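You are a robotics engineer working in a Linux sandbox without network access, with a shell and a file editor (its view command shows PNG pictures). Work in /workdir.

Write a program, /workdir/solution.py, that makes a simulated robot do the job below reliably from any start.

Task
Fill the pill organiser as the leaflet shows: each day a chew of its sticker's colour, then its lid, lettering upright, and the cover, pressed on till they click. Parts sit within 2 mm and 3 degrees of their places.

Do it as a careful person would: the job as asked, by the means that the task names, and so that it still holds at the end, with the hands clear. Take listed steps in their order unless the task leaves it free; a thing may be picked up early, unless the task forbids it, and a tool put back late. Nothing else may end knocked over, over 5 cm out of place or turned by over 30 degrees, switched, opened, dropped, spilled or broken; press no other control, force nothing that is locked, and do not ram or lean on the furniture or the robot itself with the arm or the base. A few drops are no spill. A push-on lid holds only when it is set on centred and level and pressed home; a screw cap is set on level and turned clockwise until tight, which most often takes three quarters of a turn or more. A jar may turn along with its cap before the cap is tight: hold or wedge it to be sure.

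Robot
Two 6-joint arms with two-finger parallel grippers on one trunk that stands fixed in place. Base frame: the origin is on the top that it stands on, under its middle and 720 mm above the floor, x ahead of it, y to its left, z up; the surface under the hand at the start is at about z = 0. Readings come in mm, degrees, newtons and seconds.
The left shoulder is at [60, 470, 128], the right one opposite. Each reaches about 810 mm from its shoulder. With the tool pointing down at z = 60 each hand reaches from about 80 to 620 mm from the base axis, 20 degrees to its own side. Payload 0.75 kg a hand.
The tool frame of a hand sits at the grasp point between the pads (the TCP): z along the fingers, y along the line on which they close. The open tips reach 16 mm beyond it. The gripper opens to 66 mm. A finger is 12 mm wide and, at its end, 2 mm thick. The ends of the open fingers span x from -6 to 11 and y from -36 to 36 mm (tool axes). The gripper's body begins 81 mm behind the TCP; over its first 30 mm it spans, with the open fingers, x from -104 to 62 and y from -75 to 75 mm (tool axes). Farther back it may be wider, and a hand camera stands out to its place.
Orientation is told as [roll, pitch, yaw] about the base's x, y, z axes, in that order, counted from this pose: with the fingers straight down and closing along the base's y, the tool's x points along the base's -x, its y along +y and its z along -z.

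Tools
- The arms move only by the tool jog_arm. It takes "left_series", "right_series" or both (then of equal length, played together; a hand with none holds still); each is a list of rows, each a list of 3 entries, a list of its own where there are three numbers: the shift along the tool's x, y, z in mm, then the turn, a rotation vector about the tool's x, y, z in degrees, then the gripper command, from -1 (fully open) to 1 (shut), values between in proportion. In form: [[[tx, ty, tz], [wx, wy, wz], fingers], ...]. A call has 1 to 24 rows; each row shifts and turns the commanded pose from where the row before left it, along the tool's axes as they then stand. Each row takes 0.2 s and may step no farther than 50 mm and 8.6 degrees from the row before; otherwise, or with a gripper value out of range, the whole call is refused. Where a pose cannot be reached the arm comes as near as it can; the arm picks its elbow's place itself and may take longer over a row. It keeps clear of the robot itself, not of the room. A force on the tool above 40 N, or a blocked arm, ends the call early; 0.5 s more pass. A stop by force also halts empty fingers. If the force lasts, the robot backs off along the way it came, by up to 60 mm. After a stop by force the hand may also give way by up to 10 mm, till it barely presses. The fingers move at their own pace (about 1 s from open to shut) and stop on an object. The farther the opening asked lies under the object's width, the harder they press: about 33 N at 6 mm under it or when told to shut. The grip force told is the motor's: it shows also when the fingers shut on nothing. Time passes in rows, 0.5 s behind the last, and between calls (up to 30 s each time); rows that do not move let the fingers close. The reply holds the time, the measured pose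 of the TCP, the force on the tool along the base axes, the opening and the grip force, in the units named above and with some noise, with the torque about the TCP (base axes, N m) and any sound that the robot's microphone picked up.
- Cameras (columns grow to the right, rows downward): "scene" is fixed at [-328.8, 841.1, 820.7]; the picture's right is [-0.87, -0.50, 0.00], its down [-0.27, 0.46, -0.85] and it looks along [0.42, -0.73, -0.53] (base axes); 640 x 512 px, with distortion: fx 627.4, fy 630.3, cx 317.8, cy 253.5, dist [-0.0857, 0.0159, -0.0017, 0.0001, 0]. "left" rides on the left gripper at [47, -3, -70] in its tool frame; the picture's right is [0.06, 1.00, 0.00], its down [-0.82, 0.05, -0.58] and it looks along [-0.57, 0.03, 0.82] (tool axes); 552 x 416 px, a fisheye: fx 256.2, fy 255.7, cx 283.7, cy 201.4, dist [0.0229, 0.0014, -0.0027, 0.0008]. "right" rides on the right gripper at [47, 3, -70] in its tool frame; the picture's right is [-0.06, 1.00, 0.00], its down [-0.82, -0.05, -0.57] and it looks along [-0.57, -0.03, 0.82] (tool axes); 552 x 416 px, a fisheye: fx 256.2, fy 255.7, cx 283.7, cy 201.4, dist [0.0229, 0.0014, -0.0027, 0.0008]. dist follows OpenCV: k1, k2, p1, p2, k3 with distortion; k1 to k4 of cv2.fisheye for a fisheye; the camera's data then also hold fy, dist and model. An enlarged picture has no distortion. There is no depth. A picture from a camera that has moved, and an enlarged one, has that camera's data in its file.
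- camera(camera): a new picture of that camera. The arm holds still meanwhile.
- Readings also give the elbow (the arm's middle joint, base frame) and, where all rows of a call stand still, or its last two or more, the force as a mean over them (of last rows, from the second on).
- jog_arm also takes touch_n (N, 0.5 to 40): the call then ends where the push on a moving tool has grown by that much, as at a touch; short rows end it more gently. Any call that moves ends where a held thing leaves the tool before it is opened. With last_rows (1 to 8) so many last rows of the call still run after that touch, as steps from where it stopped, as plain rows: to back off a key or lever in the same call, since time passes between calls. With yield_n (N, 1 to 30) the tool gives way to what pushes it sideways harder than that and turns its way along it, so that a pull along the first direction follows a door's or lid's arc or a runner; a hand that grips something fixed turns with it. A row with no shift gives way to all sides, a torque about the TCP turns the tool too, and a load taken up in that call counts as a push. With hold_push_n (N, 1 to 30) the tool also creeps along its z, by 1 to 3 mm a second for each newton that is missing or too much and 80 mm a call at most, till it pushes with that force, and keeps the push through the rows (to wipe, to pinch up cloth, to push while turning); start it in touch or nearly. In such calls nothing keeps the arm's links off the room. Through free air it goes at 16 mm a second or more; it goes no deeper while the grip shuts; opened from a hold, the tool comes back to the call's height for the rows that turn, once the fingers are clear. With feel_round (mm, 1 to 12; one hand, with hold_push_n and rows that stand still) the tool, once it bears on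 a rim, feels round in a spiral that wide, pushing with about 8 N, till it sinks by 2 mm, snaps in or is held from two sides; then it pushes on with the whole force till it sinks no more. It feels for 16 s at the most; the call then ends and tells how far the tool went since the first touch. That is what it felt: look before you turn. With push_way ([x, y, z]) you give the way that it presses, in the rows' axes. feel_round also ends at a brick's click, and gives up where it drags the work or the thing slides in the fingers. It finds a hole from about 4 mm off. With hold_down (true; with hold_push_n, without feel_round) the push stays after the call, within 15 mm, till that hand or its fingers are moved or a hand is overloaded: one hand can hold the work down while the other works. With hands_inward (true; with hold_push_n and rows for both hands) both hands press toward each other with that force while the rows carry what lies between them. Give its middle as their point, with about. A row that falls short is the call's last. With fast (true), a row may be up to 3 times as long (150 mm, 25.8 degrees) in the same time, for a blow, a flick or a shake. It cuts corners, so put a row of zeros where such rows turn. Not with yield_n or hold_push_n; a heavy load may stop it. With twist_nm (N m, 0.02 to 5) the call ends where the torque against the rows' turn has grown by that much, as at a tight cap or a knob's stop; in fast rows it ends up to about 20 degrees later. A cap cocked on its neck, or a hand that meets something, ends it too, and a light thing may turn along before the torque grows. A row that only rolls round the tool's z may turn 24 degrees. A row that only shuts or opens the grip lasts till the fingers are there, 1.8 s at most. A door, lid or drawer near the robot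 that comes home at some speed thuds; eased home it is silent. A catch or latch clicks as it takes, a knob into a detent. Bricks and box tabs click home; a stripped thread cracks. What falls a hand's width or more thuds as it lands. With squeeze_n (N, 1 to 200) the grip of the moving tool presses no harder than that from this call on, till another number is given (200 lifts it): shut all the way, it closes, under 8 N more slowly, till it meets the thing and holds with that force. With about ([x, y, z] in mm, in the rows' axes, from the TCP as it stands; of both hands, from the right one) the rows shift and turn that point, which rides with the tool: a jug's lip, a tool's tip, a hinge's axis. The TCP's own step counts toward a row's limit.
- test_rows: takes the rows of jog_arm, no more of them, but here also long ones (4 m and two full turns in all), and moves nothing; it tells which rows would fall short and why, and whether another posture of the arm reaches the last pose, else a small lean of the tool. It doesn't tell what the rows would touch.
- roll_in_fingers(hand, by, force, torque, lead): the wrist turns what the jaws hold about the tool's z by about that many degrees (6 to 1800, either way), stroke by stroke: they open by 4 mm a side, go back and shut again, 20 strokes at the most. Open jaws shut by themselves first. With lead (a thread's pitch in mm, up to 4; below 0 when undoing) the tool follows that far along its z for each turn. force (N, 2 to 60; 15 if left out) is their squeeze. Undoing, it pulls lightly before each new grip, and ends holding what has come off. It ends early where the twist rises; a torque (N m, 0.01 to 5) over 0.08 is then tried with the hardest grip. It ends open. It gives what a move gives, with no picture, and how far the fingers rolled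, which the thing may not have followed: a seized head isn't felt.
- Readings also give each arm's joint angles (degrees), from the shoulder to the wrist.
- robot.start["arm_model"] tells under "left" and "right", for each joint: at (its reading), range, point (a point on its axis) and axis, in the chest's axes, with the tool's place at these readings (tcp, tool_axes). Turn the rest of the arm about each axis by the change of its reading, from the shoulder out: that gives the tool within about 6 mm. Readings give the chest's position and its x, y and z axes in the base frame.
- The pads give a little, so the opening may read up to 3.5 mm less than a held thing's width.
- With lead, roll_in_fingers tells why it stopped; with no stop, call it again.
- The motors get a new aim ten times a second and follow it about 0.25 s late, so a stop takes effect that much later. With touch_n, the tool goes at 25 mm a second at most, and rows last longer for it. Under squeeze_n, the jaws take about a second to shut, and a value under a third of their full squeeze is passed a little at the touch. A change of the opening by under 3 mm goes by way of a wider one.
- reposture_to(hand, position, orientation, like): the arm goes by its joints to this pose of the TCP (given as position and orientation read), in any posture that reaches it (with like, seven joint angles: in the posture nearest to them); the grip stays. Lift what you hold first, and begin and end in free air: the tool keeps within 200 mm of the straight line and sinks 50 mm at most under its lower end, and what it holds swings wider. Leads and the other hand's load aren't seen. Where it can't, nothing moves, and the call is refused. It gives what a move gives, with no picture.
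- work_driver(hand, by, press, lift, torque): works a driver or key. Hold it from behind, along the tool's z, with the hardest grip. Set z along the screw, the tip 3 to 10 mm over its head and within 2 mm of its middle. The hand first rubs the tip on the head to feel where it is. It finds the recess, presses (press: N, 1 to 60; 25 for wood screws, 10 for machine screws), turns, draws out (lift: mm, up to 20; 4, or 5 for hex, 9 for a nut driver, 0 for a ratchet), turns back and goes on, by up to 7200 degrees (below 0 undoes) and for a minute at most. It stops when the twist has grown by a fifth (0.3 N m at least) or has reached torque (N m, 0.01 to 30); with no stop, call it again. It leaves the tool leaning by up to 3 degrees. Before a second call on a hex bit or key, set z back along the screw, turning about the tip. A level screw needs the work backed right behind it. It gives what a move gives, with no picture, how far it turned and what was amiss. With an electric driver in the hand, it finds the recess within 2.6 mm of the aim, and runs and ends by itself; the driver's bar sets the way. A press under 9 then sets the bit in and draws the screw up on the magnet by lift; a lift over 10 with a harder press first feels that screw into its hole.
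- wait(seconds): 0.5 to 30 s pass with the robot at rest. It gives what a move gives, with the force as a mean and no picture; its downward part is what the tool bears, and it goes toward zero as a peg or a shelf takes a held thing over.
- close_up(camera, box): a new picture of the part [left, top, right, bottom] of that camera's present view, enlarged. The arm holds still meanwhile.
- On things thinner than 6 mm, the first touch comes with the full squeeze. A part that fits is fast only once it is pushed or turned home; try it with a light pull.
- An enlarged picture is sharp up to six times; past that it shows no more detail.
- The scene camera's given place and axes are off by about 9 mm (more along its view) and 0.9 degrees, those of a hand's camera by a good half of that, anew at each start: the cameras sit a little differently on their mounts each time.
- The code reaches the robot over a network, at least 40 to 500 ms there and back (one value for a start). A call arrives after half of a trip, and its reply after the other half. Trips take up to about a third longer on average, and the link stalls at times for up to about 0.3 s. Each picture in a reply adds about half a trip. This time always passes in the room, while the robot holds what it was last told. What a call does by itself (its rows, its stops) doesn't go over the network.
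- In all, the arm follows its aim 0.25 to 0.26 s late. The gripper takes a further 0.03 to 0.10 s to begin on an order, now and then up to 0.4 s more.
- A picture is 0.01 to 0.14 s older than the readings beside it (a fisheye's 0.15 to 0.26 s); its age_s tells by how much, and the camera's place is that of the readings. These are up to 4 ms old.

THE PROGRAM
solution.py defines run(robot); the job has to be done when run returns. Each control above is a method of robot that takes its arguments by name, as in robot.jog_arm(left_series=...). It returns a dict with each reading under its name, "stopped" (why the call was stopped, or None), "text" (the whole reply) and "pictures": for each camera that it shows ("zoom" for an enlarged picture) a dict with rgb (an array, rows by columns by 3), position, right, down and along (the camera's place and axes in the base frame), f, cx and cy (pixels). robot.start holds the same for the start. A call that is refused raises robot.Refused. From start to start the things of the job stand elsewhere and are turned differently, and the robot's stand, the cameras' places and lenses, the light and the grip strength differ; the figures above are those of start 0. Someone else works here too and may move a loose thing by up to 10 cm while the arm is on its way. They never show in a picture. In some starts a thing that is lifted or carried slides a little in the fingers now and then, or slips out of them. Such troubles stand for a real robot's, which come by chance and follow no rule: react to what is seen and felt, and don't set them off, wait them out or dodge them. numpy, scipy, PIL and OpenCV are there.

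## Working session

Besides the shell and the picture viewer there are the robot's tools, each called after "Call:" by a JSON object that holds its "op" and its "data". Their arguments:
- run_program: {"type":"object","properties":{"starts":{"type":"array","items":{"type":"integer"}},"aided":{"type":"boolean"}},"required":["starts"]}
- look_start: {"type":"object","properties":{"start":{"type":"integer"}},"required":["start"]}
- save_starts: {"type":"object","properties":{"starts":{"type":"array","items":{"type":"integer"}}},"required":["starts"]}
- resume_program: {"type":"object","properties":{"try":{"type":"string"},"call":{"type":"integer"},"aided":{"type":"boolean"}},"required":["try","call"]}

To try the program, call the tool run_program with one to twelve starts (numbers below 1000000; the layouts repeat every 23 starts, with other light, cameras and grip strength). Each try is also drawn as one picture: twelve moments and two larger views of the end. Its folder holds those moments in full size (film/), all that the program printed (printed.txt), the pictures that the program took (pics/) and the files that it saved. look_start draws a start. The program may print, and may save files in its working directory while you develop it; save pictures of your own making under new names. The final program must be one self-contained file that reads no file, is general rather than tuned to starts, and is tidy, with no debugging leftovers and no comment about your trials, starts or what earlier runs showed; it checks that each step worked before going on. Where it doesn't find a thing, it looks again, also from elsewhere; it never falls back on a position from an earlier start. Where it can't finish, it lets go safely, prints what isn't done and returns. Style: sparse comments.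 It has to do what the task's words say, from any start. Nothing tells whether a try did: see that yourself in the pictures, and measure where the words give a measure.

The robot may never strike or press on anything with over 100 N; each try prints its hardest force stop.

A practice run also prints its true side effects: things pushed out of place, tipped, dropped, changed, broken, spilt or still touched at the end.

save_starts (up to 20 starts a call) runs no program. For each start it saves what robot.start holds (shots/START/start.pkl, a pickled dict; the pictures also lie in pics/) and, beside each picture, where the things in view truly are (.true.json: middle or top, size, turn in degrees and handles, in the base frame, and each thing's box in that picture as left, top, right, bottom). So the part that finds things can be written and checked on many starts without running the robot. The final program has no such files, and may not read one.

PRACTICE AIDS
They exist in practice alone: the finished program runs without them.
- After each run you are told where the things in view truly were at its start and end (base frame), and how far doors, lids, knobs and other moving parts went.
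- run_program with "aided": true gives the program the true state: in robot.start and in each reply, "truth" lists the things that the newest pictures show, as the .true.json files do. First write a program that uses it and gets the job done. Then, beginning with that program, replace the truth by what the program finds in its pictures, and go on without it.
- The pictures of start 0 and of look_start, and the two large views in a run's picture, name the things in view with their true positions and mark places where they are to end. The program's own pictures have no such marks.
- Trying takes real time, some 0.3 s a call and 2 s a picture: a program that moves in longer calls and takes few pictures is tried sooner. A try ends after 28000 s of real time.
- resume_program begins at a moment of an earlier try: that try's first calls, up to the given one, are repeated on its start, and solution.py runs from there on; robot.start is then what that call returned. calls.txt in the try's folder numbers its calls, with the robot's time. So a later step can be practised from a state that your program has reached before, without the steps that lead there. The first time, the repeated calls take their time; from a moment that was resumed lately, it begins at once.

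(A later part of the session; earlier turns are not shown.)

```bash
cd /workdir && cat src/30_eye.py src/35_find.py
```

```text
# ---------------------------------------------------------------- pictures

def sample(image, at):
    at = at.astype(np.float32)
    return cv2.remap(image, at[..., 0], at[..., 1], cv2.INTER_LINEAR, borderMode=cv2.BORDER_REPLICATE)


class Eye:
    """A picture with its lens, the camera's place and the solids that block its view."""

    def __init__(self, picture):
        self.rgb = cv2.GaussianBlur(picture["rgb"].astype(np.float32), (0, 0), 0.9)
        self.grey = self.rgb.mean(2)
        self.size = np.array(self.rgb.shape[1::-1])
        self.focal = np.array([picture["f"], picture.get("fy", picture["f"])])
        self.centre = np.array([picture["cx"], picture["cy"]]) - 0.5
        self.model, self.dist = picture.get("model"), picture.get("dist")
        self.place = pose(picture["position"], square_up([picture[k] for k in ("right", "down", "along")]))
        self.blockers = np.zeros((0, 6, 4))

    def project(self, X):
        k = self.dist
        if self.model == "fisheye":
            r = np.hypot(X[..., 0], X[..., 1]) + 1e-9
            t = np.arctan2(r, X[..., 2])
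            t = t * (1 + k[0] * t ** 2 + k[1] * t ** 4 + k[2] * t ** 6 + k[3] * t ** 8)
            return X[..., :2] * (t / r)[..., None] * self.focal + self.centre
        a = X[..., :2] / np.maximum(X[..., 2:], 1e-3)
        if self.model:
            r2 = np.minimum((a ** 2).sum(-1, keepdims=True), 1.5)
            a = a * (1 + k[0] * r2 + k[1] * r2 ** 2)
        return a * self.focal + self.centre

    def shows(self, X, margin=4):
        at = self.project(X)
        inside = (at > margin).all(-1) & (at < self.size - 1 - margin).all(-1)
        return inside & (X[..., 2] > 0.5 * np.linalg.norm(X, axis=-1))

    def colours(self, points):
        X = apply(inv(self.place), np.reshape(points, (-1, 3)))
        at = self.project(X)
        seen = self.shows(X)
        if self.model == "fisheye":
            seen &= np.hypot(*(at - self.centre).T) < 268
        seen[seen] = ~hidden(X[seen], np.zeros(3), self.blockers)
        shape = np.shape(points)[:-1]
        rgb = sample(self.rgb, at.reshape(-1, shape[-1], 2))
        return rgb.reshape(*shape, 3), seen.reshape(shape)

    def tint(self, colour, ground):
        """How far each pixel leans from the ground's hue toward the colour, whatever the shade."""
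        ground = unit(np.asarray(ground, float))
        way = unit(colour - (colour @ ground) * ground)
        lean = self.rgb @ way / (np.linalg.norm(self.rgb, axis=2) + 12)
        return (150 * lean / (unit(colour) @ way) + 40).clip(0, 255).astype(np.float32)

    def haze(self, inside, outside):
        """The mix of colours that best tells the one set of samples from the other."""
        inside, outside = np.log(inside + 10), np.log(outside + 10)
        step_in = np.median(inside, 0) - np.median(outside, 0)
        way = np.linalg.solve(np.cov(inside.T) + np.cov(outside.T) + 0.03 ** 2 * np.eye(3), step_in)
        level = (np.log(cv2.GaussianBlur(self.rgb, (0, 0), 0.8) + 10) - np.median(outside, 0)) @ way
        return (110 * level / (step_in @ way + 1e-9) + 60).clip(0, 255).astype(np.float32)


class Fit:
    """Moves a shape till its edges lie on those of a picture. Poses are in the camera's frame."""

    def __init__(self, eye, shape, guess, sigma, reach, pivot=(0, 0, 0), tint=None, blockers=None):
        self.eye, self.shape, self.pivot, self.tint = eye, shape, np.array(pivot, float), tint
        self.blockers = eye.blockers if blockers is None else blockers
        self.pose, self.info, self.share, self.count, self.score = guess, np.zeros((6, 6)), 0.0, 0, 0
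        self.scale = eye.focal[0] / np.linalg.norm(apply(guess, pivot))
        prior, v, about = np.diag(1 / np.square(sigma)), np.zeros(6), pose(pivot)
        first = int(np.clip(reach * self.scale, 4, 60))
        for stage, span in enumerate([first] + [s for s in (16, 8) if s < 0.7 * first] + [5, 3, 3]):
            edges, seen, normal, weight, shift = self.search(span, stage == 0)
            if (weight > 0).sum() < 8:
                return
            width = max(0.5, 0.15 * span)
            for k in range(6):
                miss, slope = self.misses(edges, seen, normal)
                odd = (miss - shift) / (2 * width) if k == 0 else miss / width
                w = weight / (1 + odd ** 2) ** 2
                self.info = (slope.T * w) @ slope
                v = v + np.linalg.solve(self.info + prior, slope.T @ (w * miss) - prior @ v)
                self.pose = guess @ about @ step(v) @ inv(about)
        self.edges, self.agree = edges, (weight > 0) & (np.abs(miss) < max(1.0, 0.25 * self.scale))
        self.count, self.share = int(self.agree.sum()), np.average(self.agree, weights=edges[:, 10])
        self.score = (self.agree - 0.4) @ edges[:, 10]

    def misses(self, edges, seen, normal):
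        X = apply(self.pose, edges[:, :3])
        at = self.eye.project(X)
        pull = np.stack([((self.eye.project(X + 0.01 * axis) - at) * normal).sum(1) * 100
                         for axis in self.pose[:3, :3].T], 1)
        return ((seen - at) * normal).sum(1), np.c_[pull, np.cross(edges[:, :3] - self.pivot, pull)]

    def search(self, span, coarse):
        eye, R = self.eye, self.pose[:3, :3]
        edges = self.shape(inv(self.pose)[:3, 3])
        X = apply(self.pose, edges[:, :3])
        keep = eye.shows(X) & ~hidden(X, np.zeros(3), self.blockers)
        edges, X = edges[keep], X[keep]
        if len(edges) < 8:
            return edges, None, None, np.zeros(0), None
        at = eye.project(X)
        along = unit(eye.project(X + 0.1 * edges[:, 3:6] @ R.T) - at)
        normal = along[:, ::-1] * [1, -1]
        normal *= np.sign(((eye.project(X + 0.1 * edges[:, 6:9] @ R.T) - at) * normal).sum(1) + 1e-12)[:, None]
        offsets = np.arange(-span - 1, span + 1.1, 0.5)
        across, tinted = at[:, None] + offsets[:, None] * normal[:, None], edges[:, 11] == TINT

        def profile(image):
            return np.mean([sample(image, across + a * along[:, None]) for a in (-1.5, 0, 1.5)], 0)

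        level = np.where(tinted[:, None], profile(self.tint), profile(eye.grey)) if tinted.any() else profile(eye.grey)
        rise = (level[:, 3:-1] - level[:, 1:-3]) * edges[:, 9:10]
        contrast = 4 * rise / (level[:, 4:] + level[:, :-4] + 20)
        if span <= 3 and tinted.any():
            # The tint tells which edge it is, but the step in plain colour tells better where it lies.
            rgb = profile(eye.rgb)[tinted]
            rise[tinted] = change = np.linalg.norm(rgb[:, 3:-1] - rgb[:, 1:-3], axis=2)
            contrast[tinted] = contrast[tinted].max(1, keepdims=True) * change / (change.max(1, keepdims=True) + 1e-6)
        score, offsets, rows = np.sqrt(contrast.clip(0, 0.4)), offsets[2:-2], np.arange(len(edges))
        shift, width = np.zeros(len(edges)), 0.7 * span
        if coarse:
            grid = np.stack(np.meshgrid(*[np.linspace(-span, span, min(2 * span + 1, 49))] * 2), -1).reshape(-1, 2)
            grid = grid[np.hypot(*grid.T) <= span]
            column = np.rint(2 * (grid @ normal.T + span)).astype(int).clip(0, len(offsets) - 1)
            votes = ndimage.gaussian_filter1d(score, 1.5 + 0.1 * span, axis=1)[rows, column] @ edges[:, 10]
            shift, width = normal @ grid[votes.argmax()], 2.5 + 0.15 * span
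        peak = (rise[:, 1:-1] >= rise[:, :-2]) & (rise[:, 1:-1] > rise[:, 2:]) & (contrast[:, 1:-1] > 0.03)
        merit = peak * score[:, 1:-1] * np.exp(-0.5 * ((offsets[1:-1] - shift[:, None]) / width) ** 2)
        best = merit.argmax(1) + 1
        a, b, c = (rise[rows, best + k] for k in (-1, 0, 1))
        found = offsets[best] + (0.25 * (a - c) / np.minimum(a - 2 * b + c, -1e-6)).clip(-0.5, 0.5)
        weight = (merit.max(1) > 0.02) * edges[:, 10] * (contrast[rows, best] / 0.15).clip(0, 1)
        return edges, at + found[:, None] * normal, normal, weight, shift


class Lettering:
    """The print on a part's top, kept from a clear view to find the part again where its outline is hidden."""

    def __init__(self, eye, kind, place):
        self.top, self.pitch, self.scale = kind.top, kind.half.min() / 36, 1.0
        self.grid = plan_grid((0, 0), np.round(0.68 * kind.half), self.pitch, kind.top)
        self.marks = self.read(eye, place, self.grid)
        # Light and blur differ between pictures, so any mix of these counts as the same print.
        x, y, marks = self.grid[..., 0], self.grid[..., 1], self.marks
        forms = [marks, cv2.GaussianBlur(marks, (0, 0), 1), cv2.GaussianBlur(marks, (0, 0), 2), marks ** 2]
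        shades = [x ** 0, x, y, x * x, x * y, y * y]
        self.shades = np.linalg.qr(np.reshape(shades, (6, -1)).T)[0]
        self.forms = np.linalg.qr(np.reshape(shades + forms + [marks * x, marks * y], (12, -1)).T)[0]

    def read(self, eye, place, grid):
        return sample(eye.rgb, eye.project(apply(place, grid * (self.scale, self.scale, 1)))).min(2)

    def match(self, eye, guess, sigma, reach):
        wide = plan_grid((0, 0), self.grid[-1, -1, :2] + reach, self.pitch, self.top)
        about, starts = pose((0, 0, self.top)), []
        for yaw in np.arange(-2, 3) * sigma[5]:
            turned = flat(0, 0, 0, yaw)
            likeness = cv2.matchTemplate(self.read(eye, guess @ turned, wide), self.marks, cv2.TM_CCOEFF_NORMED)
            shift = wide[np.unravel_index(likeness.argmax(), likeness.shape)] - self.grid[0, 0]
            starts.append((likeness.max(), unstep(turned @ pose(shift))))
        v, prior = max(starts, key=lambda start: start[0])[1], np.diag(1 / np.square(sigma))

        def unlike(v):
            found = self.read(eye, guess @ about @ step(v) @ inv(about), self.grid).ravel()
            found = unit(found - self.shades @ (found @ self.shades))
            return found - self.forms @ (found @ self.forms)

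        for _ in range(8):
            miss = unlike(v)
            slope = np.stack([(unlike(v + d) - unlike(v - d)) / (2 * d.max()) for d in np.diag(spread(0.1, 0.6))], 1)
            weight = 150 / (miss @ miss + 0.005)
            v = v - np.linalg.solve(weight * slope.T @ slope + prior, weight * slope.T @ miss + prior @ v)
        return guess @ about @ step(v) @ inv(about), 1 - miss @ miss


# ---------------------------------------------------------------- finding things

def chroma(rgb):
    """Hue as the angle and saturation as the length of a complex number."""
    r, g, b = np.moveaxis(rgb, -1, 0)
    return (r - (g + b) / 2 + 0.866j * (g - b)) / (np.max(rgb, axis=-1) + 10)


def vivid(rgb):
    saturation = np.abs(chroma(rgb))
    return np.median(rgb[saturation >= np.median(saturation)], 0)


def dull(rgb):
    saturation = np.abs(chroma(rgb))
    return np.median(rgb[saturation <= np.median(saturation)], 0)


def hue_name(hues, rgb, within=16):
    off = {name: abs(wrap(np.angle(chroma(rgb), deg=True) - hue, 360)) for name, hue in hues.items()}
    name = min(off, key=off.get)
    return name if off[name] < within else None


def plan_grid(centre, half, pitch, z):
    """Points of a level plane; rows run along x and columns along y."""
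    half = np.broadcast_to(half, 2)
    x, y = (c + np.arange(-h, h + pitch / 2, pitch) for c, h in zip(centre, half))
    return np.stack(np.broadcast_arrays(x[:, None], y[None], float(z)), -1)


def footprint(points, place, half, margin=0.0):
    local = apply(inv(levelled(place)), points)
    return (np.abs(local[..., :2]) < np.add(half, margin)).all(-1)


def box_mean(image, weight, yaw, pitch, x, y):
    """For each place of a plan, the weighted mean over a box turned by yaw, and how much of it counted."""
    reach = int(np.hypot(np.abs(x).max(), np.abs(y).max()) / pitch + 1) * pitch
    local = apply(flat(0, 0, 0, -yaw), plan_grid((0, 0), reach, pitch, 0))
    kernel = np.prod([((high - low + pitch) / 2 - np.abs(local[..., k] - (low + high) / 2)).clip(0, pitch)
                      for k, (low, high) in enumerate((x, y))], 0).astype(np.float32)
    total, share = (cv2.filter2D(a.astype(np.float32), -1, kernel / kernel.sum(), borderType=cv2.BORDER_CONSTANT)
                    for a in (image * weight, weight))
    return total / np.maximum(share, 1e-3), share


def peaks(scores, grid, yaws, count, apart):
    found, scores = [], np.array(scores)
    for _ in range(count):
        k, i, j = np.unravel_index(scores.argmax(), scores.shape)
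        found.append((scores[k, i, j], flat(*grid[i, j, :2], 0, yaws[k])))
        scores[:, np.linalg.norm(grid - grid[i, j], axis=2) < apart] = -np.inf
    return found


def organiser_guesses(eye):
    """Places where a ladder of thin pale walls shows, both ways round."""
    grid = plan_grid(eye.place[:2, 3], 330, 2, RIM)
    rgb, seen = eye.colours(grid)
    light = np.log(rgb.min(2) + 10)
    ridge = (light - cv2.GaussianBlur(light, (0, 0), 2.5)).clip(-0.2, 0.2) * seen
    yaws, scores = np.arange(0, 180, 2) * DEG, []
    for yaw in yaws:
        x, y, _ = np.moveaxis(np.abs(apply(flat(0, 0, 0, -yaw), plan_grid((0, 0), 136, 2, 0))), -1, 0)
        walls = ((np.abs(x - 22) < 2) + 2 * (np.abs(y % PITCH - PITCH / 2) < 2)) * (x < 24) * (y < 128)
        scores.append(cv2.filter2D(ridge, -1, walls.astype(np.float32), borderType=cv2.BORDER_CONSTANT))
    return [place @ flat(0, 0, 0, half_turn) @ pose((-CELL_X, 0, 0))
            for _, place in peaks(scores, grid, yaws, 3, 20) for half_turn in (0, np.pi)]


def slide_along(eye, fit, sigma):
    """The cells look alike, so the fit is tried a cell or two further each way."""
    return max((Fit(eye, organiser_edges, fit.pose @ pose((0, k * PITCH, 0)), sigma, 8, fit.pivot) for k in range(-2, 3)),
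               key=lambda other: other.score)


def first_sight(eyes):
    for eye in eyes:
        fits = [Fit(eye, organiser_edges, inv(eye.place) @ guess, spread(12, 3), 8, (0, 0, 20))
                for guess in organiser_guesses(eye)]
        fit = slide_along(eye, max(fits, key=lambda fit: fit.score), spread(12, 3))
        if fit.score > 330 and fit.share > 0.85:
            return eye, fit
    return None


def white_balance(eyes, organiser):
    casts = []
    for eye in eyes:
        rgb, seen = eye.colours(apply(organiser, patch((-38, -21), (-125, 125), 16, 30)))
        if seen.sum() > 100:
            rgb = rgb[seen]
            casts.append(unit(np.median(rgb[rgb.min(1) >= np.percentile(rgb.min(1), 60)], 0)))
    return np.median(casts, 0) * 3 ** 0.5 if casts else np.ones(3, np.float32)


def sticker_colour(eyes, organiser, day):
    votes = dict.fromkeys(CHEW.hues, 0)
    for eye in eyes:
        rgb, seen = eye.colours(apply(organiser, sticker(day) + patch((-2.5, 2.5), (-2.5, 2.5), 0, 5)))
        if seen.all():
            colour = vivid(rgb)
            votes[hue_name(CHEW.hues, colour, 180)] += abs(chroma(colour)) * sharpness(eye, organiser @ pose(sticker(day)))
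    return max(votes, key=votes.get)


def sharpness(eye, place):
    """How good a view the picture has of a place: 1 from 300 mm straight above."""
    ray = place[:3, 3] - eye.place[:3, 3]
    return (300 * ray[2] / (ray @ ray)) ** 2


def ground_chroma(eye):
    rgb, seen = eye.colours(plan_grid(eye.place[:2, 3], 1.2 * eye.place[2, 3], eye.place[2, 3] / 25, 0))
    values = chroma(rgb[seen])
    near = np.abs(values[:, None] - values[None, ::5]) < 0.04
    return values[near[:, (near.sum(0) * (np.abs(values[::5]) + 0.02).clip(0, 0.12)).argmax()]].mean()


def bare(rgb, ground):
    tone = chroma(rgb)
    lean = np.real((tone - ground) * np.exp(-2j * np.pi / 3))
    return (lean > -0.5 * np.real(ground * np.exp(-2j * np.pi / 3))) & (np.abs(tone - ground) < 0.17)


class Part:
    def __init__(self, kind, name, place, weight=1.0):
        self.kind, self.name, self.place, self.weight = kind, name, place, weight
        self.hold = self.grip = self.lettering = None

    def __str__(self):
        return f"{self.name} {self.kind.name}"

    def colours(self, eye, place):
        (x, y), top = self.kind.half, self.kind.top
        inside, seen = eye.colours(apply(place, patch((-0.8 * x, 0.8 * x), (-0.75 * y, 0.75 * y), top, 15)))
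        outside, around = eye.colours(apply(place, frame(-x - 12, x + 12, -y - 12, y + 12, top / 2, 2)[:, :3]))
        if seen.sum() < 20 or around.sum() < 8:
            raise Trouble(f"the {self} is out of view")
        return inside[seen], outside[around]


def paleness(rgb):
    return rgb.min(-1) / (rgb.max(-1) + 10)


def bar_side(eye, place):
    ends = []
    for side in (1, -1):
        strips = apply(place, [patch((-6 * side, 6 * side), ((y - 0.7) * side, (y + 0.7) * side), LID_TOP, 4)
                               for y in np.arange(-22, -16, 0.75)])
        pale = paleness(eye.colours(strips)[0]).mean(1)
        ends.append(pale[1:-1].max() - pale[-1])
    return place @ flat(0, 0, 0, np.pi * (ends[1] > ends[0]))


def spot_parts(eye):
    height = eye.place[2, 3]
    pitch = np.clip(height / 220, 0.7, 1.5)
    grid = plan_grid(eye.place[:2, 3], 1.6 * height, pitch, 12)
    rgb, seen = eye.colours(grid)
    ground = ground_chroma(eye)
    strength, table = np.abs(chroma(rgb) - ground), bare(rgb, ground)
    labels, _ = ndimage.label(ndimage.binary_opening(ndimage.binary_fill_holes(seen & (strength > 0.19))))
    found = []
    for number, box in enumerate(ndimage.find_objects(labels), 1):
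        box = tuple(slice(max(s.start - int(9 / pitch), 0), s.stop + int(9 / pitch)) for s in box)
        blob = labels[box] == number
        if not 120 < blob.sum() * pitch ** 2 < 3500 or not seen[box][ndimage.binary_dilation(blob)].all():
            continue
        away = ndimage.distance_transform_edt(~blob) * pitch
        ring = (away > 3) & (away < 9) & seen[box]
        core = blob & (strength[box] > 0.5 * np.percentile(strength[box][blob], 80))
        points = grid[box][core][:, :2].astype(np.float32)
        (x, y), size, angle = cv2.minAreaRect(points)
        slant = np.hypot(*((x, y) - eye.place[:2, 3])) / height
        for kind in (CHEW, LID):
            excess = np.sort(size) - 2 * kind.half
            name = hue_name(kind.hues, vivid(rgb[box][core]))
            solid = cv2.contourArea(cv2.convexHull(points)) > 0.7 * np.prod(size) < 2.3 * blob.sum() * pitch ** 2
            if name and solid and ((excess > -6) & (excess < 5 + 11 * slant)).all() and table[box][ring].mean() > 0.35:
                place = flat(x, y, 0, (angle + 90 * (size[0] > size[1])) * DEG)
                place[:2, 3] += (place[:2, 3] - eye.place[:2, 3]) / height * (3 if kind is CHEW else 1)
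                if kind is LID:
                    place = bar_side(eye, place)
                found.append(Part(kind, name, place, table[box][ring].mean() * sharpness(eye, place)))
    return found


def haziness(eye, points):
    """How far the colour at each point leans from the table's toward the cover's, and whether it is near either."""
    rgb, seen = eye.colours(points)
    tone = chroma(rgb) - ground_chroma(eye)
    return np.real(tone * np.exp(-1j * 265 * DEG)).clip(-0.1, 0.1), seen & (np.abs(tone) < 0.2)


def spot_cover(eyes, organiser):
    """The place where the table looks hazy over the cover's size, if there is one. Its ends are alike."""
    grid = plan_grid((300, 0), (400, 700), 4, COVER_TOP - 3)
    total, weight = np.zeros(grid.shape[:2]), np.zeros(grid.shape[:2])
    for eye in eyes:
        level, counted = haziness(eye, grid)
        near = counted * (eye.place[2, 3] / np.linalg.norm(grid - eye.place[:3, 3], axis=2)) ** 4
        total += near * level
        weight += near
    counted = (weight > 0.1) & ~footprint(grid, organiser, (47, 139), 8)
    haze, yaws, scores = total / (weight + 1e-6), heading(organiser) + np.arange(-90, 90, 3) * DEG, []
    for yaw in yaws:
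        steps = []
        for side in (1, -1):
            for inner, outer in [((sorted((6 * side, 24 * side)), y), (sorted((34 * side, 46 * side)), y))
                                 for y in ((-125, 0), (0, 125))] + [
                                (((-22, 22), sorted((100 * side, 126 * side))), ((-22, 22), sorted((139 * side, 160 * side))))]:
                (within, a), (beyond, b) = (box_mean(haze, counted, yaw, 4, *box) for box in (inner, outer))
                steps.append((within - beyond) * (3 * np.minimum(a, b)).clip(0, 1))
        scores.append(np.mean(steps, 0) + 2 * np.min(steps, 0))
    return [Part(COVER, "clear", place @ flat(0, 0, 0, -np.pi / 2), 5 * score)
            for score, place in peaks(scores, grid, yaws, 1, 60) if score > 0.03]


def cover_ends(eye, place):
    """For each of the cover's ends in view, whether the haze ends there. Its long sides would match anywhere along."""
    verdicts = []
    for side in (1, -1):
        strips = [patch(side * np.array(x), (-20, 20), COVER_TOP) for x in ((114, 127), (138, 151))]
        level, counted = haziness(eye, apply(place, strips))
        if counted.sum(1).min() > 15:
            verdicts.append(np.median(level[0, counted[0]]) - np.median(level[1, counted[1]]) > 0.035)
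    return verdicts
```

```bash
cd /workdir && cat src/40_arm.py src/50_world.py src/55_table.py
```

```text
# ---------------------------------------------------------------- arms

JOINTS = [0, 1, 3, 4, 5, 6]
FRICTION = np.array([0.15, 0.65, 0.3, 0.17, 0.18, 0.22]) * DEG
JUDDER = np.array([0.04, 0.1, 0.12, 0.08, 0.1, 0.12]) * DEG
# What is learnt of an arm: joint offsets, sag of four joints, errors of the camera's mount and of the foot.
ARM_DOUBT = np.r_[np.array([1.2, 1.2, 1.5, 2, 2, 2]) * DEG, [0.002, 0.003, 0.01, 0.01],
                  spread(0.2, 0.4), spread(1.5, 0.15)]


class Arm:
    def __init__(self, robot, side):
        self.robot, self.side = robot, side
        start = robot.start
        model, chest = start["arm_model"][side], pose(start["chest position"], square_up(start["chest axes"]))
        self.zero = np.radians(model["at"])[JOINTS]
        self.limits = np.radians(model["range"])[JOINTS]
        self.points = apply(chest, model["point"])[JOINTS]
        self.axes = unit(np.array(model["axis"])[JOINTS] @ chest[:3, :3].T)
        self.tool = chest @ pose(model["tcp"], square_up(model["tool_axes"]))
        self.shoulder = self.points[1]
        self.errors = np.zeros(len(ARM_DOUBT))
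        self.lag, self.friction = np.zeros(6), FRICTION
        self.opening, self.white, self.snaps, self.pops = 66.0, np.ones(3, np.float32), 0, 0
        self.read(start)
        self.lens = Eye(start["pictures"][side])
        self.mount = self.told_mount = inv(self.chain(self.q)[0]) @ self.lens.place
        self.fingers_seen = 0.0

    def find_fingers(self, wide):
        """Corrects the camera's mount by where it sees the fingers, if they stand out better than before."""
        def fit(eye, guess, sigma, reach):
            return Fit(eye, lambda _: finger_edges(self.gap), guess, spread(sigma, 0.2), reach, TIP, blockers=eye.blockers[:0])

        guesses = [inv(self.told_mount) @ pose((0, 0, z)) for z in range(-21, 22, 3)]
        rough = max((fit(wide, guess, 4, 14) for guess in guesses), key=lambda fit: fit.share)
        fine = fit(self.look(apply(self.hand, [(4, -45, 16), (4, 45, 16), (4, 0, -10)])), rough.pose, 2, 2)
        if fine.share > self.fingers_seen:
            self.mount, self.fingers_seen = inv(fine.pose), fine.share

    def chain(self, q):
        """The tool's pose for these joint angles, and each joint's axis and place."""
        R, t, axes, points = np.eye(3), np.zeros(3), [], []
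        for axis, point, angle in zip(self.axes, self.points, q - self.zero):
            axes.append(R @ axis)
            points.append(R @ point + t)
            r = turn(axis * angle)
            t, R = t + R @ (point - r @ point), R @ r
        return pose(t, R) @ self.tool, np.array(axes), np.array(points)

    def true(self, q, errors=None):
        """Where the hand really is when the joints read q."""
        errors = self.errors if errors is None else errors
        T, axes, points = self.chain(q)
        weights = [(2, 6, points[1:3].mean(0)), (3, 8, points[2:5:2].mean(0)), (5, 10, (points[4] + T[:3, 3]) / 2)]
        load = np.zeros(6)
        for joints, newtons, at in weights:
            arm = at - points[:joints]
            load[:joints] += newtons / 1000 * (arm[:, 0] * axes[:joints, 1] - arm[:, 1] * axes[:joints, 0])
        return step(errors[16:]) @ self.chain(q + errors[:6] + np.r_[0, errors[6:10], 0] * load)[0]

    def jacobian(self, q, point):
        _, axes, points = self.chain(q)
        return np.vstack([np.cross(axes, point - points).T, axes.T])

    def solve(self, target, q, model=None):
        q = np.array(q)
        for _ in range(25):
            T = (model or self.true)(q)
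            miss = np.r_[target[:3, 3] - T[:3, 3], unstep(target @ inv(T))[3:]]
            if np.abs(miss * [1, 1, 1, 200, 200, 200]).max() < 0.02:
                return q
            change = np.linalg.solve(self.jacobian(q, T[:3, 3]) + 1e-9 * np.eye(6), miss)
            q += change * min(1, 0.35 / np.abs(change).max())
            q[2] = max(q[2], 0.01)
        return None

    def posture(self, target, elbow=12 * DEG):
        wrist = apply(target, (0, 0, -200)) - self.shoulder
        if np.linalg.norm(wrist) > 625:
            return None
        bend = 2 * np.arccos(min(np.linalg.norm(wrist) / 606, 0.97))
        rise = np.arctan2(wrist[2], np.hypot(*wrist[:2]))
        swing = np.arctan2(wrist[1], wrist[0]) * np.sign(self.axes[0, 2])
        q = np.array([swing, 79 * DEG - rise - bend / 2, bend, 0, np.pi / 2 + rise - bend / 2, 0])
        rest = inv(self.chain(q)[0]) @ target
        q[5] = heading(rest) * np.sign(self.axes[5] @ self.tool[:3, 2])
        q = self.solve(target, q)
        if q is None:
            return None
        q[5] = wrap(q[5])
        inside = (q > self.limits[:, 0] + 4 * DEG).all() and (q < self.limits[:, 1] - 4 * DEG).all()
        return q if inside and q[2] > elbow and abs(q[3]) < 80 * DEG else None

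    def read(self, reply):
        name = self.side + "_"
        told = pose(reply[name + "position"],
                    Rotation.from_euler("xyz", reply[name + "orientation"], degrees=True).as_matrix() @ DOWN)
        self.q = self.refined(told, np.radians(reply[name + "joint angles"])[JOINTS])
        self.gap, heard = reply[name + "finger_gap"], str(reply.get("heard"))
        self.snaps, self.pops = self.snaps + heard.count("snap"), self.pops + heard.count("pop")

    def refined(self, told, q):
        """Joint angles made finer by the told pose, which has more digits."""
        T = self.chain(q)[0]
        weight = 1 / spread(0.07, 0.04)
        J = self.jacobian(q, T[:3, 3]) * weight[:, None]
        miss = np.r_[told[:3, 3] - T[:3, 3], unstep(told @ inv(T))[3:]] * weight
        return q + np.linalg.solve(J.T @ J + np.eye(6) / (0.3 * DEG) ** 2, J.T @ miss)

    @property
    def hand(self):
        return self.true(self.q)

    def camera(self, q=None, errors=None):
        errors = self.errors if errors is None else errors
        slant = pose(TIP) @ step(errors[10:16]) @ pose(-TIP)
        return self.true(self.q if q is None else q, errors) @ slant @ self.mount

    def rows(self, commands):
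        poses = [self.chain(q)[0] for q in [self.q + self.lag] + commands]
        steps = [unstep(inv(a) @ b) for a, b in zip(poses, poses[1:])]
        return [[v[:3].tolist(), np.degrees(v[3:]).tolist(), 1 - self.opening / 33] for v in steps]

    def jog(self, rows, **options):
        try:
            reply = self.robot.jog_arm(**{self.side + "_series": rows}, **options)
        except self.robot.Refused as refusal:
            raise Trouble(f"a move of the {self.side} arm was refused: {refusal}") from refusal
        self.read(reply)
        if reply["stopped"]:
            self.lag = np.zeros(6)
            raise Stop(f"the {self.side} arm was stopped: {reply['stopped']}")

    def follow(self, path):
        """Plays joint angles; each joint is led by its friction in the way it goes."""
        for first in range(0, len(path), 24):
            start, last, lead, commands = self.q, self.q, self.lag, []
            for q in path[first:first + 24]:
                going = np.abs(q - last) > 0.015 * DEG
                lead, last = np.where(going, np.sign(q - last) * self.friction, lead), np.where(going, q, last)
                commands.append(last + lead)
            self.jog(self.rows(commands))
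            self.note_lag(start, lead, commands[-1], 1.0)

    def nudge(self, q):
        """A small move. Half of the lead is taken back at its end, so that no joint creeps on later."""
        start, going = self.q, np.abs(q - self.q) > 0.015 * DEG
        q, lead = np.where(going, q, start), np.where(going, np.sign(q - start) * self.friction, self.lag)
        self.jog(self.rows([q + lead] * 3 + [q + lead / 2] * 2))
        short = np.clip((q - self.q) * np.sign(lead), -0.3 * DEG, 0.3 * DEG)
        self.friction = np.clip(self.friction + 0.15 * short * going, 0.4 * FRICTION, 1.6 * FRICTION)
        self.note_lag(start, lead, q + lead / 2, 0.5)

    def note_lag(self, start, lead, command, share):
        slid = (self.q - start) * np.sign(lead) > 0.1 * DEG
        stuck = np.clip(command - self.q, -self.friction, self.friction)
        self.lag = np.where(slid, share * np.sign(lead) * self.friction, stuck)

    def straight(self, q, target, stride):
        start = self.true(q)
        swing = unstep(inv(start) @ target)[3:]
        count = int(max(np.linalg.norm(target[:3, 3] - start[:3, 3]) / stride, np.linalg.norm(swing) / (6 * DEG))) + 1
        path = []
        for share in np.arange(1, count + 1) / count:
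            q = self.solve(pose(start[:3, 3] + share * (target[:3, 3] - start[:3, 3]),
                                start[:3, :3] @ turn(swing * share)), q)
            if q is None:
                raise Trouble(f"the {self.side} arm does not reach")
            path.append(q)
        return path

    def sweep(self, q, goal):
        poses = [self.chain(q + (goal - q) * s)[0] for s in np.linspace(0, 1, 9)]
        steps = np.array([unstep(inv(a) @ b) for a, b in zip(poses, poses[1:])])
        count = int(8 * max(np.linalg.norm(steps[:, :3], axis=1).max() / 36,
                            np.linalg.norm(steps[:, 3:], axis=1).max() / (7.2 * DEG))) + 1
        return [q + (goal - q) * k / count for k in range(1, count + 1)]

    def run(self, path):
        if path:
            before = path[-2] if len(path) > 1 else self.q
            self.follow(path[:-1] + [before + (path[-1] - before) * share for share in (0.6, 0.87, 0.97, 1)])

    def move(self, target, stride=20):
        self.run(self.straight(self.q, target, stride))

    def route(self, target, height):
        """The way up to the tips' travelling height and across, and the way down to the target."""
        goal = self.posture(target, 4 * DEG)
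        if goal is None:
            raise Trouble(f"the {self.side} arm does not reach")
        up, down = self.ascent(self.q, height), self.ascent(goal, height)
        out, back = ([path[-1]] + (self.aside(path[-1]) if np.abs(up[-1] - down[-1]).max() > 25 * DEG else [])
                     for path in (up, down))
        across = [self.ascent(q, height)[-1] for q in self.sweep(out[-1], back[-1])]
        return up[1:] + out[1:] + across + back[-2::-1], down[-2::-1]

    def ascent(self, q, height, stride=24):
        """Rises; at full stretch the hand also draws in toward the shoulder."""
        path = [q]
        while (lack := height - apply(T := self.true(path[-1]), TIP)[2]) > 1:
            inward, elbow = unit(np.r_[(self.shoulder - T[:3, 3])[:2], 0]), path[-1][2]
            for pull in (0, 0.25, 0.5, 0.85):
                q = self.solve(pose(inward * pull * stride + (0, 0, min(lack, stride))) @ T, path[-1])
                if q is not None and q[2] > min(14 * DEG, elbow - stride * DEG / 24) and abs(q[2] - elbow) < 15 * DEG:
                    break
            else:
                break
            path.append(q)
        return path

    def aside(self, q):
        """Out from the shoulder or the trunk, to where the hand has room to turn."""
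        hand, homeward = self.true(q), np.sign(self.shoulder[1])
        for centre, room in ((self.shoulder, 240), (np.zeros(3), 190)):
            away = (hand[:3, 3] - centre) * (1, 1, 0)
            for swing in np.arange(0, 100, 15) * DEG if np.linalg.norm(away) < room - 5 else []:
                with contextlib.suppress(Trouble):
                    return self.straight(q, pose(room * turn((0, 0, homeward * swing)) @ unit(away) - away) @ hand, 24)
        return []

    def travel(self, target, height, descend=True):
        across, down = self.route(target, height)
        self.run(across + down * descend)

    def lift(self, height):
        slow = self.ascent(self.q, min(height, apply(self.hand, TIP)[2] + 14), 3)
        self.run(slow[1:] + self.ascent(slow[-1], height)[1:])

    def can_travel(self, target, height):
        try:
            path = sum(self.route(target, height), [])
        except Trouble:
            return False
        rows = self.rows(path[::-(len(path) // 24 + 1)][::-1])
        return "short" not in self.robot.test_rows(**{self.side + "_series": rows})["text"]

    def settle(self, target, point=TIP, within=0.7, slack=(0.8, 15, 25), tries=10):
        """Nudges the fewest joints that bring the point of the hand to its place in the target pose.

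        slack weighs an error in height, a radian of tilt and a radian of yaw against a mm sideways.
        """
        weight = np.r_[1, 1, slack[0], slack[1], slack[1], slack[2]]
        for k in range(tries + 1):
            hand = self.hand
            at = apply(hand, point)
            miss = np.r_[apply(target, point) - at, unstep(target @ inv(hand))[3:]] * weight
            there = np.linalg.norm(miss) < within
            if (there and k) or k == tries:
                return np.linalg.norm(miss)
            J, choices = self.jacobian(self.q, at) * weight[:, None], []
            for used in list(itertools.product((0, 1), repeat=6))[1:]:
                part = J * used
                change = np.linalg.solve(part.T @ part + 3 ** 2 * np.eye(6), part.T @ miss)
                judder = JUDDER * np.where(change * self.lag > 0, 0.7, 1.2) * np.linalg.norm(part, axis=0)
                choices.append((np.sum((miss - J @ change) ** 2) + np.sum(judder ** 2), change))
            change = min(choices, key=lambda choice: choice[0])[1]
            reach = np.abs(J @ change / weight * [1, 1, 1, 250, 250, 250]).max()
            self.nudge(self.q + change * (0 if there else min(0.9, 15 / reach)))

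    def fingers(self, opening, squeeze=None):
        self.opening = float(np.clip(opening, 0, 66))
        self.jog(self.rows([self.q + self.lag] * 2), **({"squeeze_n": squeeze} if squeeze else {}))

    def press(self, force, **options):
        with contextlib.suppress(Stop):
            self.jog(self.rows([self.q + self.lag] * 3), hold_push_n=force, push_way=(-self.hand[2, :3]).tolist(), **options)
        self.lag = np.zeros(6)

    def look(self, points=None):
        if points is None:
            eye = Eye(self.robot.camera(camera=self.side)["pictures"][self.side])
        else:
            at = self.lens.project(apply(inv(self.camera()), points))
            low, high = np.maximum(at.min(0), (60, 0)), np.minimum(at.max(0), self.lens.size - (60, 0))
            half = np.clip((high - low).max() / 2, 45, 150)
            middle = np.clip((low + high) / 2, half, self.lens.size - half)
            box = [int(v) for v in np.r_[middle - half, middle + half]]
            eye = Eye(self.robot.close_up(camera=self.side, box=box)["pictures"]["zoom"])
        eye.rgb /= self.white
        eye.arm, eye.q, eye.place = self, self.q, self.camera()
        eye.blockers = carried(inv(eye.place) @ self.hand, finger_solids(self.gap), 0.7)
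        return eye


# ---------------------------------------------------------------- self-calibration

class Reckoning:
    """Learns both arms' errors and the organiser's place from things seen standing on the table."""

    def __init__(self, arms, organiser):
        self.arms, self.sightings = arms, []
        self.first = np.r_[np.zeros(2 * len(ARM_DOUBT)), organiser[:2, 3], heading(organiser)]
        self.prior = np.diag(1 / np.r_[ARM_DOUBT, ARM_DOUBT, 40, 40, 10 * DEG] ** 2)
        self.state, self.info, self.pull = self.first, self.prior, np.zeros(len(self.first))
        self.solve()

    def own(self, arm):
        return self.arms.index(arm) * len(ARM_DOUBT) + np.arange(len(ARM_DOUBT))

    def solve(self):
        self.cov = np.linalg.inv(self.info)
        self.state = self.first + self.cov @ self.pull
        self.organiser = flat(*self.state[-3:-1], 0, self.state[-1])
        for arm in self.arms:
            arm.errors = self.state[self.own(arm)]

    def linear(self, arm, q, seen, pivot, loose):
        """How far the sighting is off its place, and how that changes with the state."""
        def miss(state):
            found = arm.camera(q, state[self.own(arm)]) @ seen
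            place = flat(*found[:2, 3], 0, heading(found)) if loose else flat(*state[-3:-1], 0, state[-1])
            return unstep(pose(-pivot) @ inv(place) @ found @ pose(pivot))
        now, slope = miss(self.state), np.zeros((6, len(self.state)))
        for k in [*self.own(arm), -3, -2, -1]:
            slope[:, k] = (miss(self.state + 1e-5 * np.eye(len(self.state))[k]) - now) / 1e-5
        return now, slope

    def learn(self, arm, q, fit, loose=False):
        noise = 2.5 * np.linalg.inv(fit.info + np.diag(1 / spread(50, 50) ** 2)) + np.diag(spread(0.6, 0.18) ** 2)
        sighting = (arm, q, fit.pose, fit.pivot, loose), noise
        if self.add(*sighting, gate=5):
            self.sightings.append(sighting)
            self.solve()
            return True
        return False

    def add(self, sighting, noise, gate=np.inf):
        rows = slice(2, 5) if sighting[-1] else slice(0, 6)
        miss, slope = (a[rows] for a in self.linear(*sighting))
        noise = noise[rows, rows]
        if miss @ np.linalg.solve(noise + slope @ self.cov @ slope.T, miss) > gate ** 2 * len(miss):
            return False
        weighted = np.linalg.solve(noise, slope).T
        self.info = self.info + weighted @ slope
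        self.pull = self.pull + weighted @ (slope @ (self.state - self.first) - miss)
        return True

    def rework(self):
        self.info, self.pull = self.prior, 0 * self.pull
        for sighting in self.sightings:
            self.add(*sighting)
        self.solve()

    def doubt(self, arm, q, place, pivot, loose=False):
        _, slope = self.linear(arm, q, inv(arm.camera(q)) @ place, np.array(pivot, float), loose)
        return np.sqrt(np.diag(slope @ self.cov @ slope.T) + spread(1.0, 0.3) ** 2)


# ---------------------------------------------------------------- the table

class Table:
    """The loose and the seated parts, and the room that pictures have shown to be empty."""

    def __init__(self, reckoning):
        self.reckoning, self.parts, self.seated, self.views = reckoning, [], [], []
        self.colours = []

    def solids(self, without=None, organiser=ORGANISER):
        return np.vstack([carried(self.reckoning.organiser, organiser)]
                         + [carried(part.place, part.kind.solid) for part in self.parts + self.seated if part is not without])

    def twins(self, part):
        known = [(other.kind.hues.get(other.name, np.nan), carried(other.place, other.kind.solid, 3))
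                 for other in self.parts + self.seated]
        known += [(CHEW.hues[name], carried(self.reckoning.organiser @ pose(sticker(day)), block(-7, 7, -7, 7, -1, 1)))
                  for day, name in enumerate(self.colours)]
        return np.vstack([WALLS[:0]] + [solid for hue, solid in known if abs(wrap(hue - part.kind.hues[part.name], 360)) < 28])

    def note(self, eye):
        ground = ground_chroma(eye)
        self.views.append((eye, ground))
        for part in [part for part in self.parts if part.kind is not COVER]:
            rgb, seen = eye.colours(apply(part.place, patch((-12, 12), (-12, 12), 10)))
            if seen.all() and bare(rgb, ground).mean() > 0.9 and sharpness(eye, part.place) > 0.3 * part.weight:
                self.parts.remove(part)
        built = carried(self.reckoning.organiser, np.vstack([ORGANISER[:1], block(-16, 40, -132, 132, 0, 48)]))
        for spot in spot_parts(eye):
            if not hidden(apply(spot.place, [spot.kind.pivot]), eye.place[:3, 3], built)[0]:
                self.merge(spot)

    def merge(self, spot):
        for part in self.parts:
            if np.linalg.norm((part.place - spot.place)[:2, 3]) < (200 if spot.kind is part.kind is COVER else 19):
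                if spot.weight > 0.7 * part.weight:
                    part.kind, part.name, part.weight = spot.kind, spot.name, spot.weight
                    part.place = min(spot.kind.alike(spot.place), key=lambda place: apart(place, part.place)[1])
                return
        self.parts.append(spot)

    def forget(self, part):
        self.parts = [other for other in self.parts if other is not part]

    def candidates(self, kind, name):
        found = [part for part in self.parts if part.kind is kind and part.name == name]
        best = max([part.weight for part in found], default=0)
        return [part for part in found if part.weight >= min(0.3, best)]

    def risk(self, points, without, organiser=ORGANISER):
        """For each set of points, how near it comes to things and how much of it is in unseen room."""
        gaps = clearance(points, self.solids(without, organiser)).min(1)
        empty = np.zeros(points.shape[:2], bool)
        for eye, ground in self.views:
            rgb, seen = eye.colours(points)
            empty |= seen & bare(rgb, ground)
        return (6 - gaps).clip(0) ** 2 / 5 + 50 * (gaps < -1) + 15 * (1 - empty.mean(1))

    def free_spots(self, part):
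        spots = plan_grid((220, 0), (140, 160), 20, 0).reshape(-1, 3)
        cost = sum(self.risk(spots[:, None] + patch((-size, size), (-size, size), 6, 7), part)
                   for size in part.kind.half.max() + np.array([12, 24, 40]))
        cost += np.linalg.norm(spots - (180, -20, 0), axis=1) / 80
        return spots[np.argsort(cost)[:6]]
```

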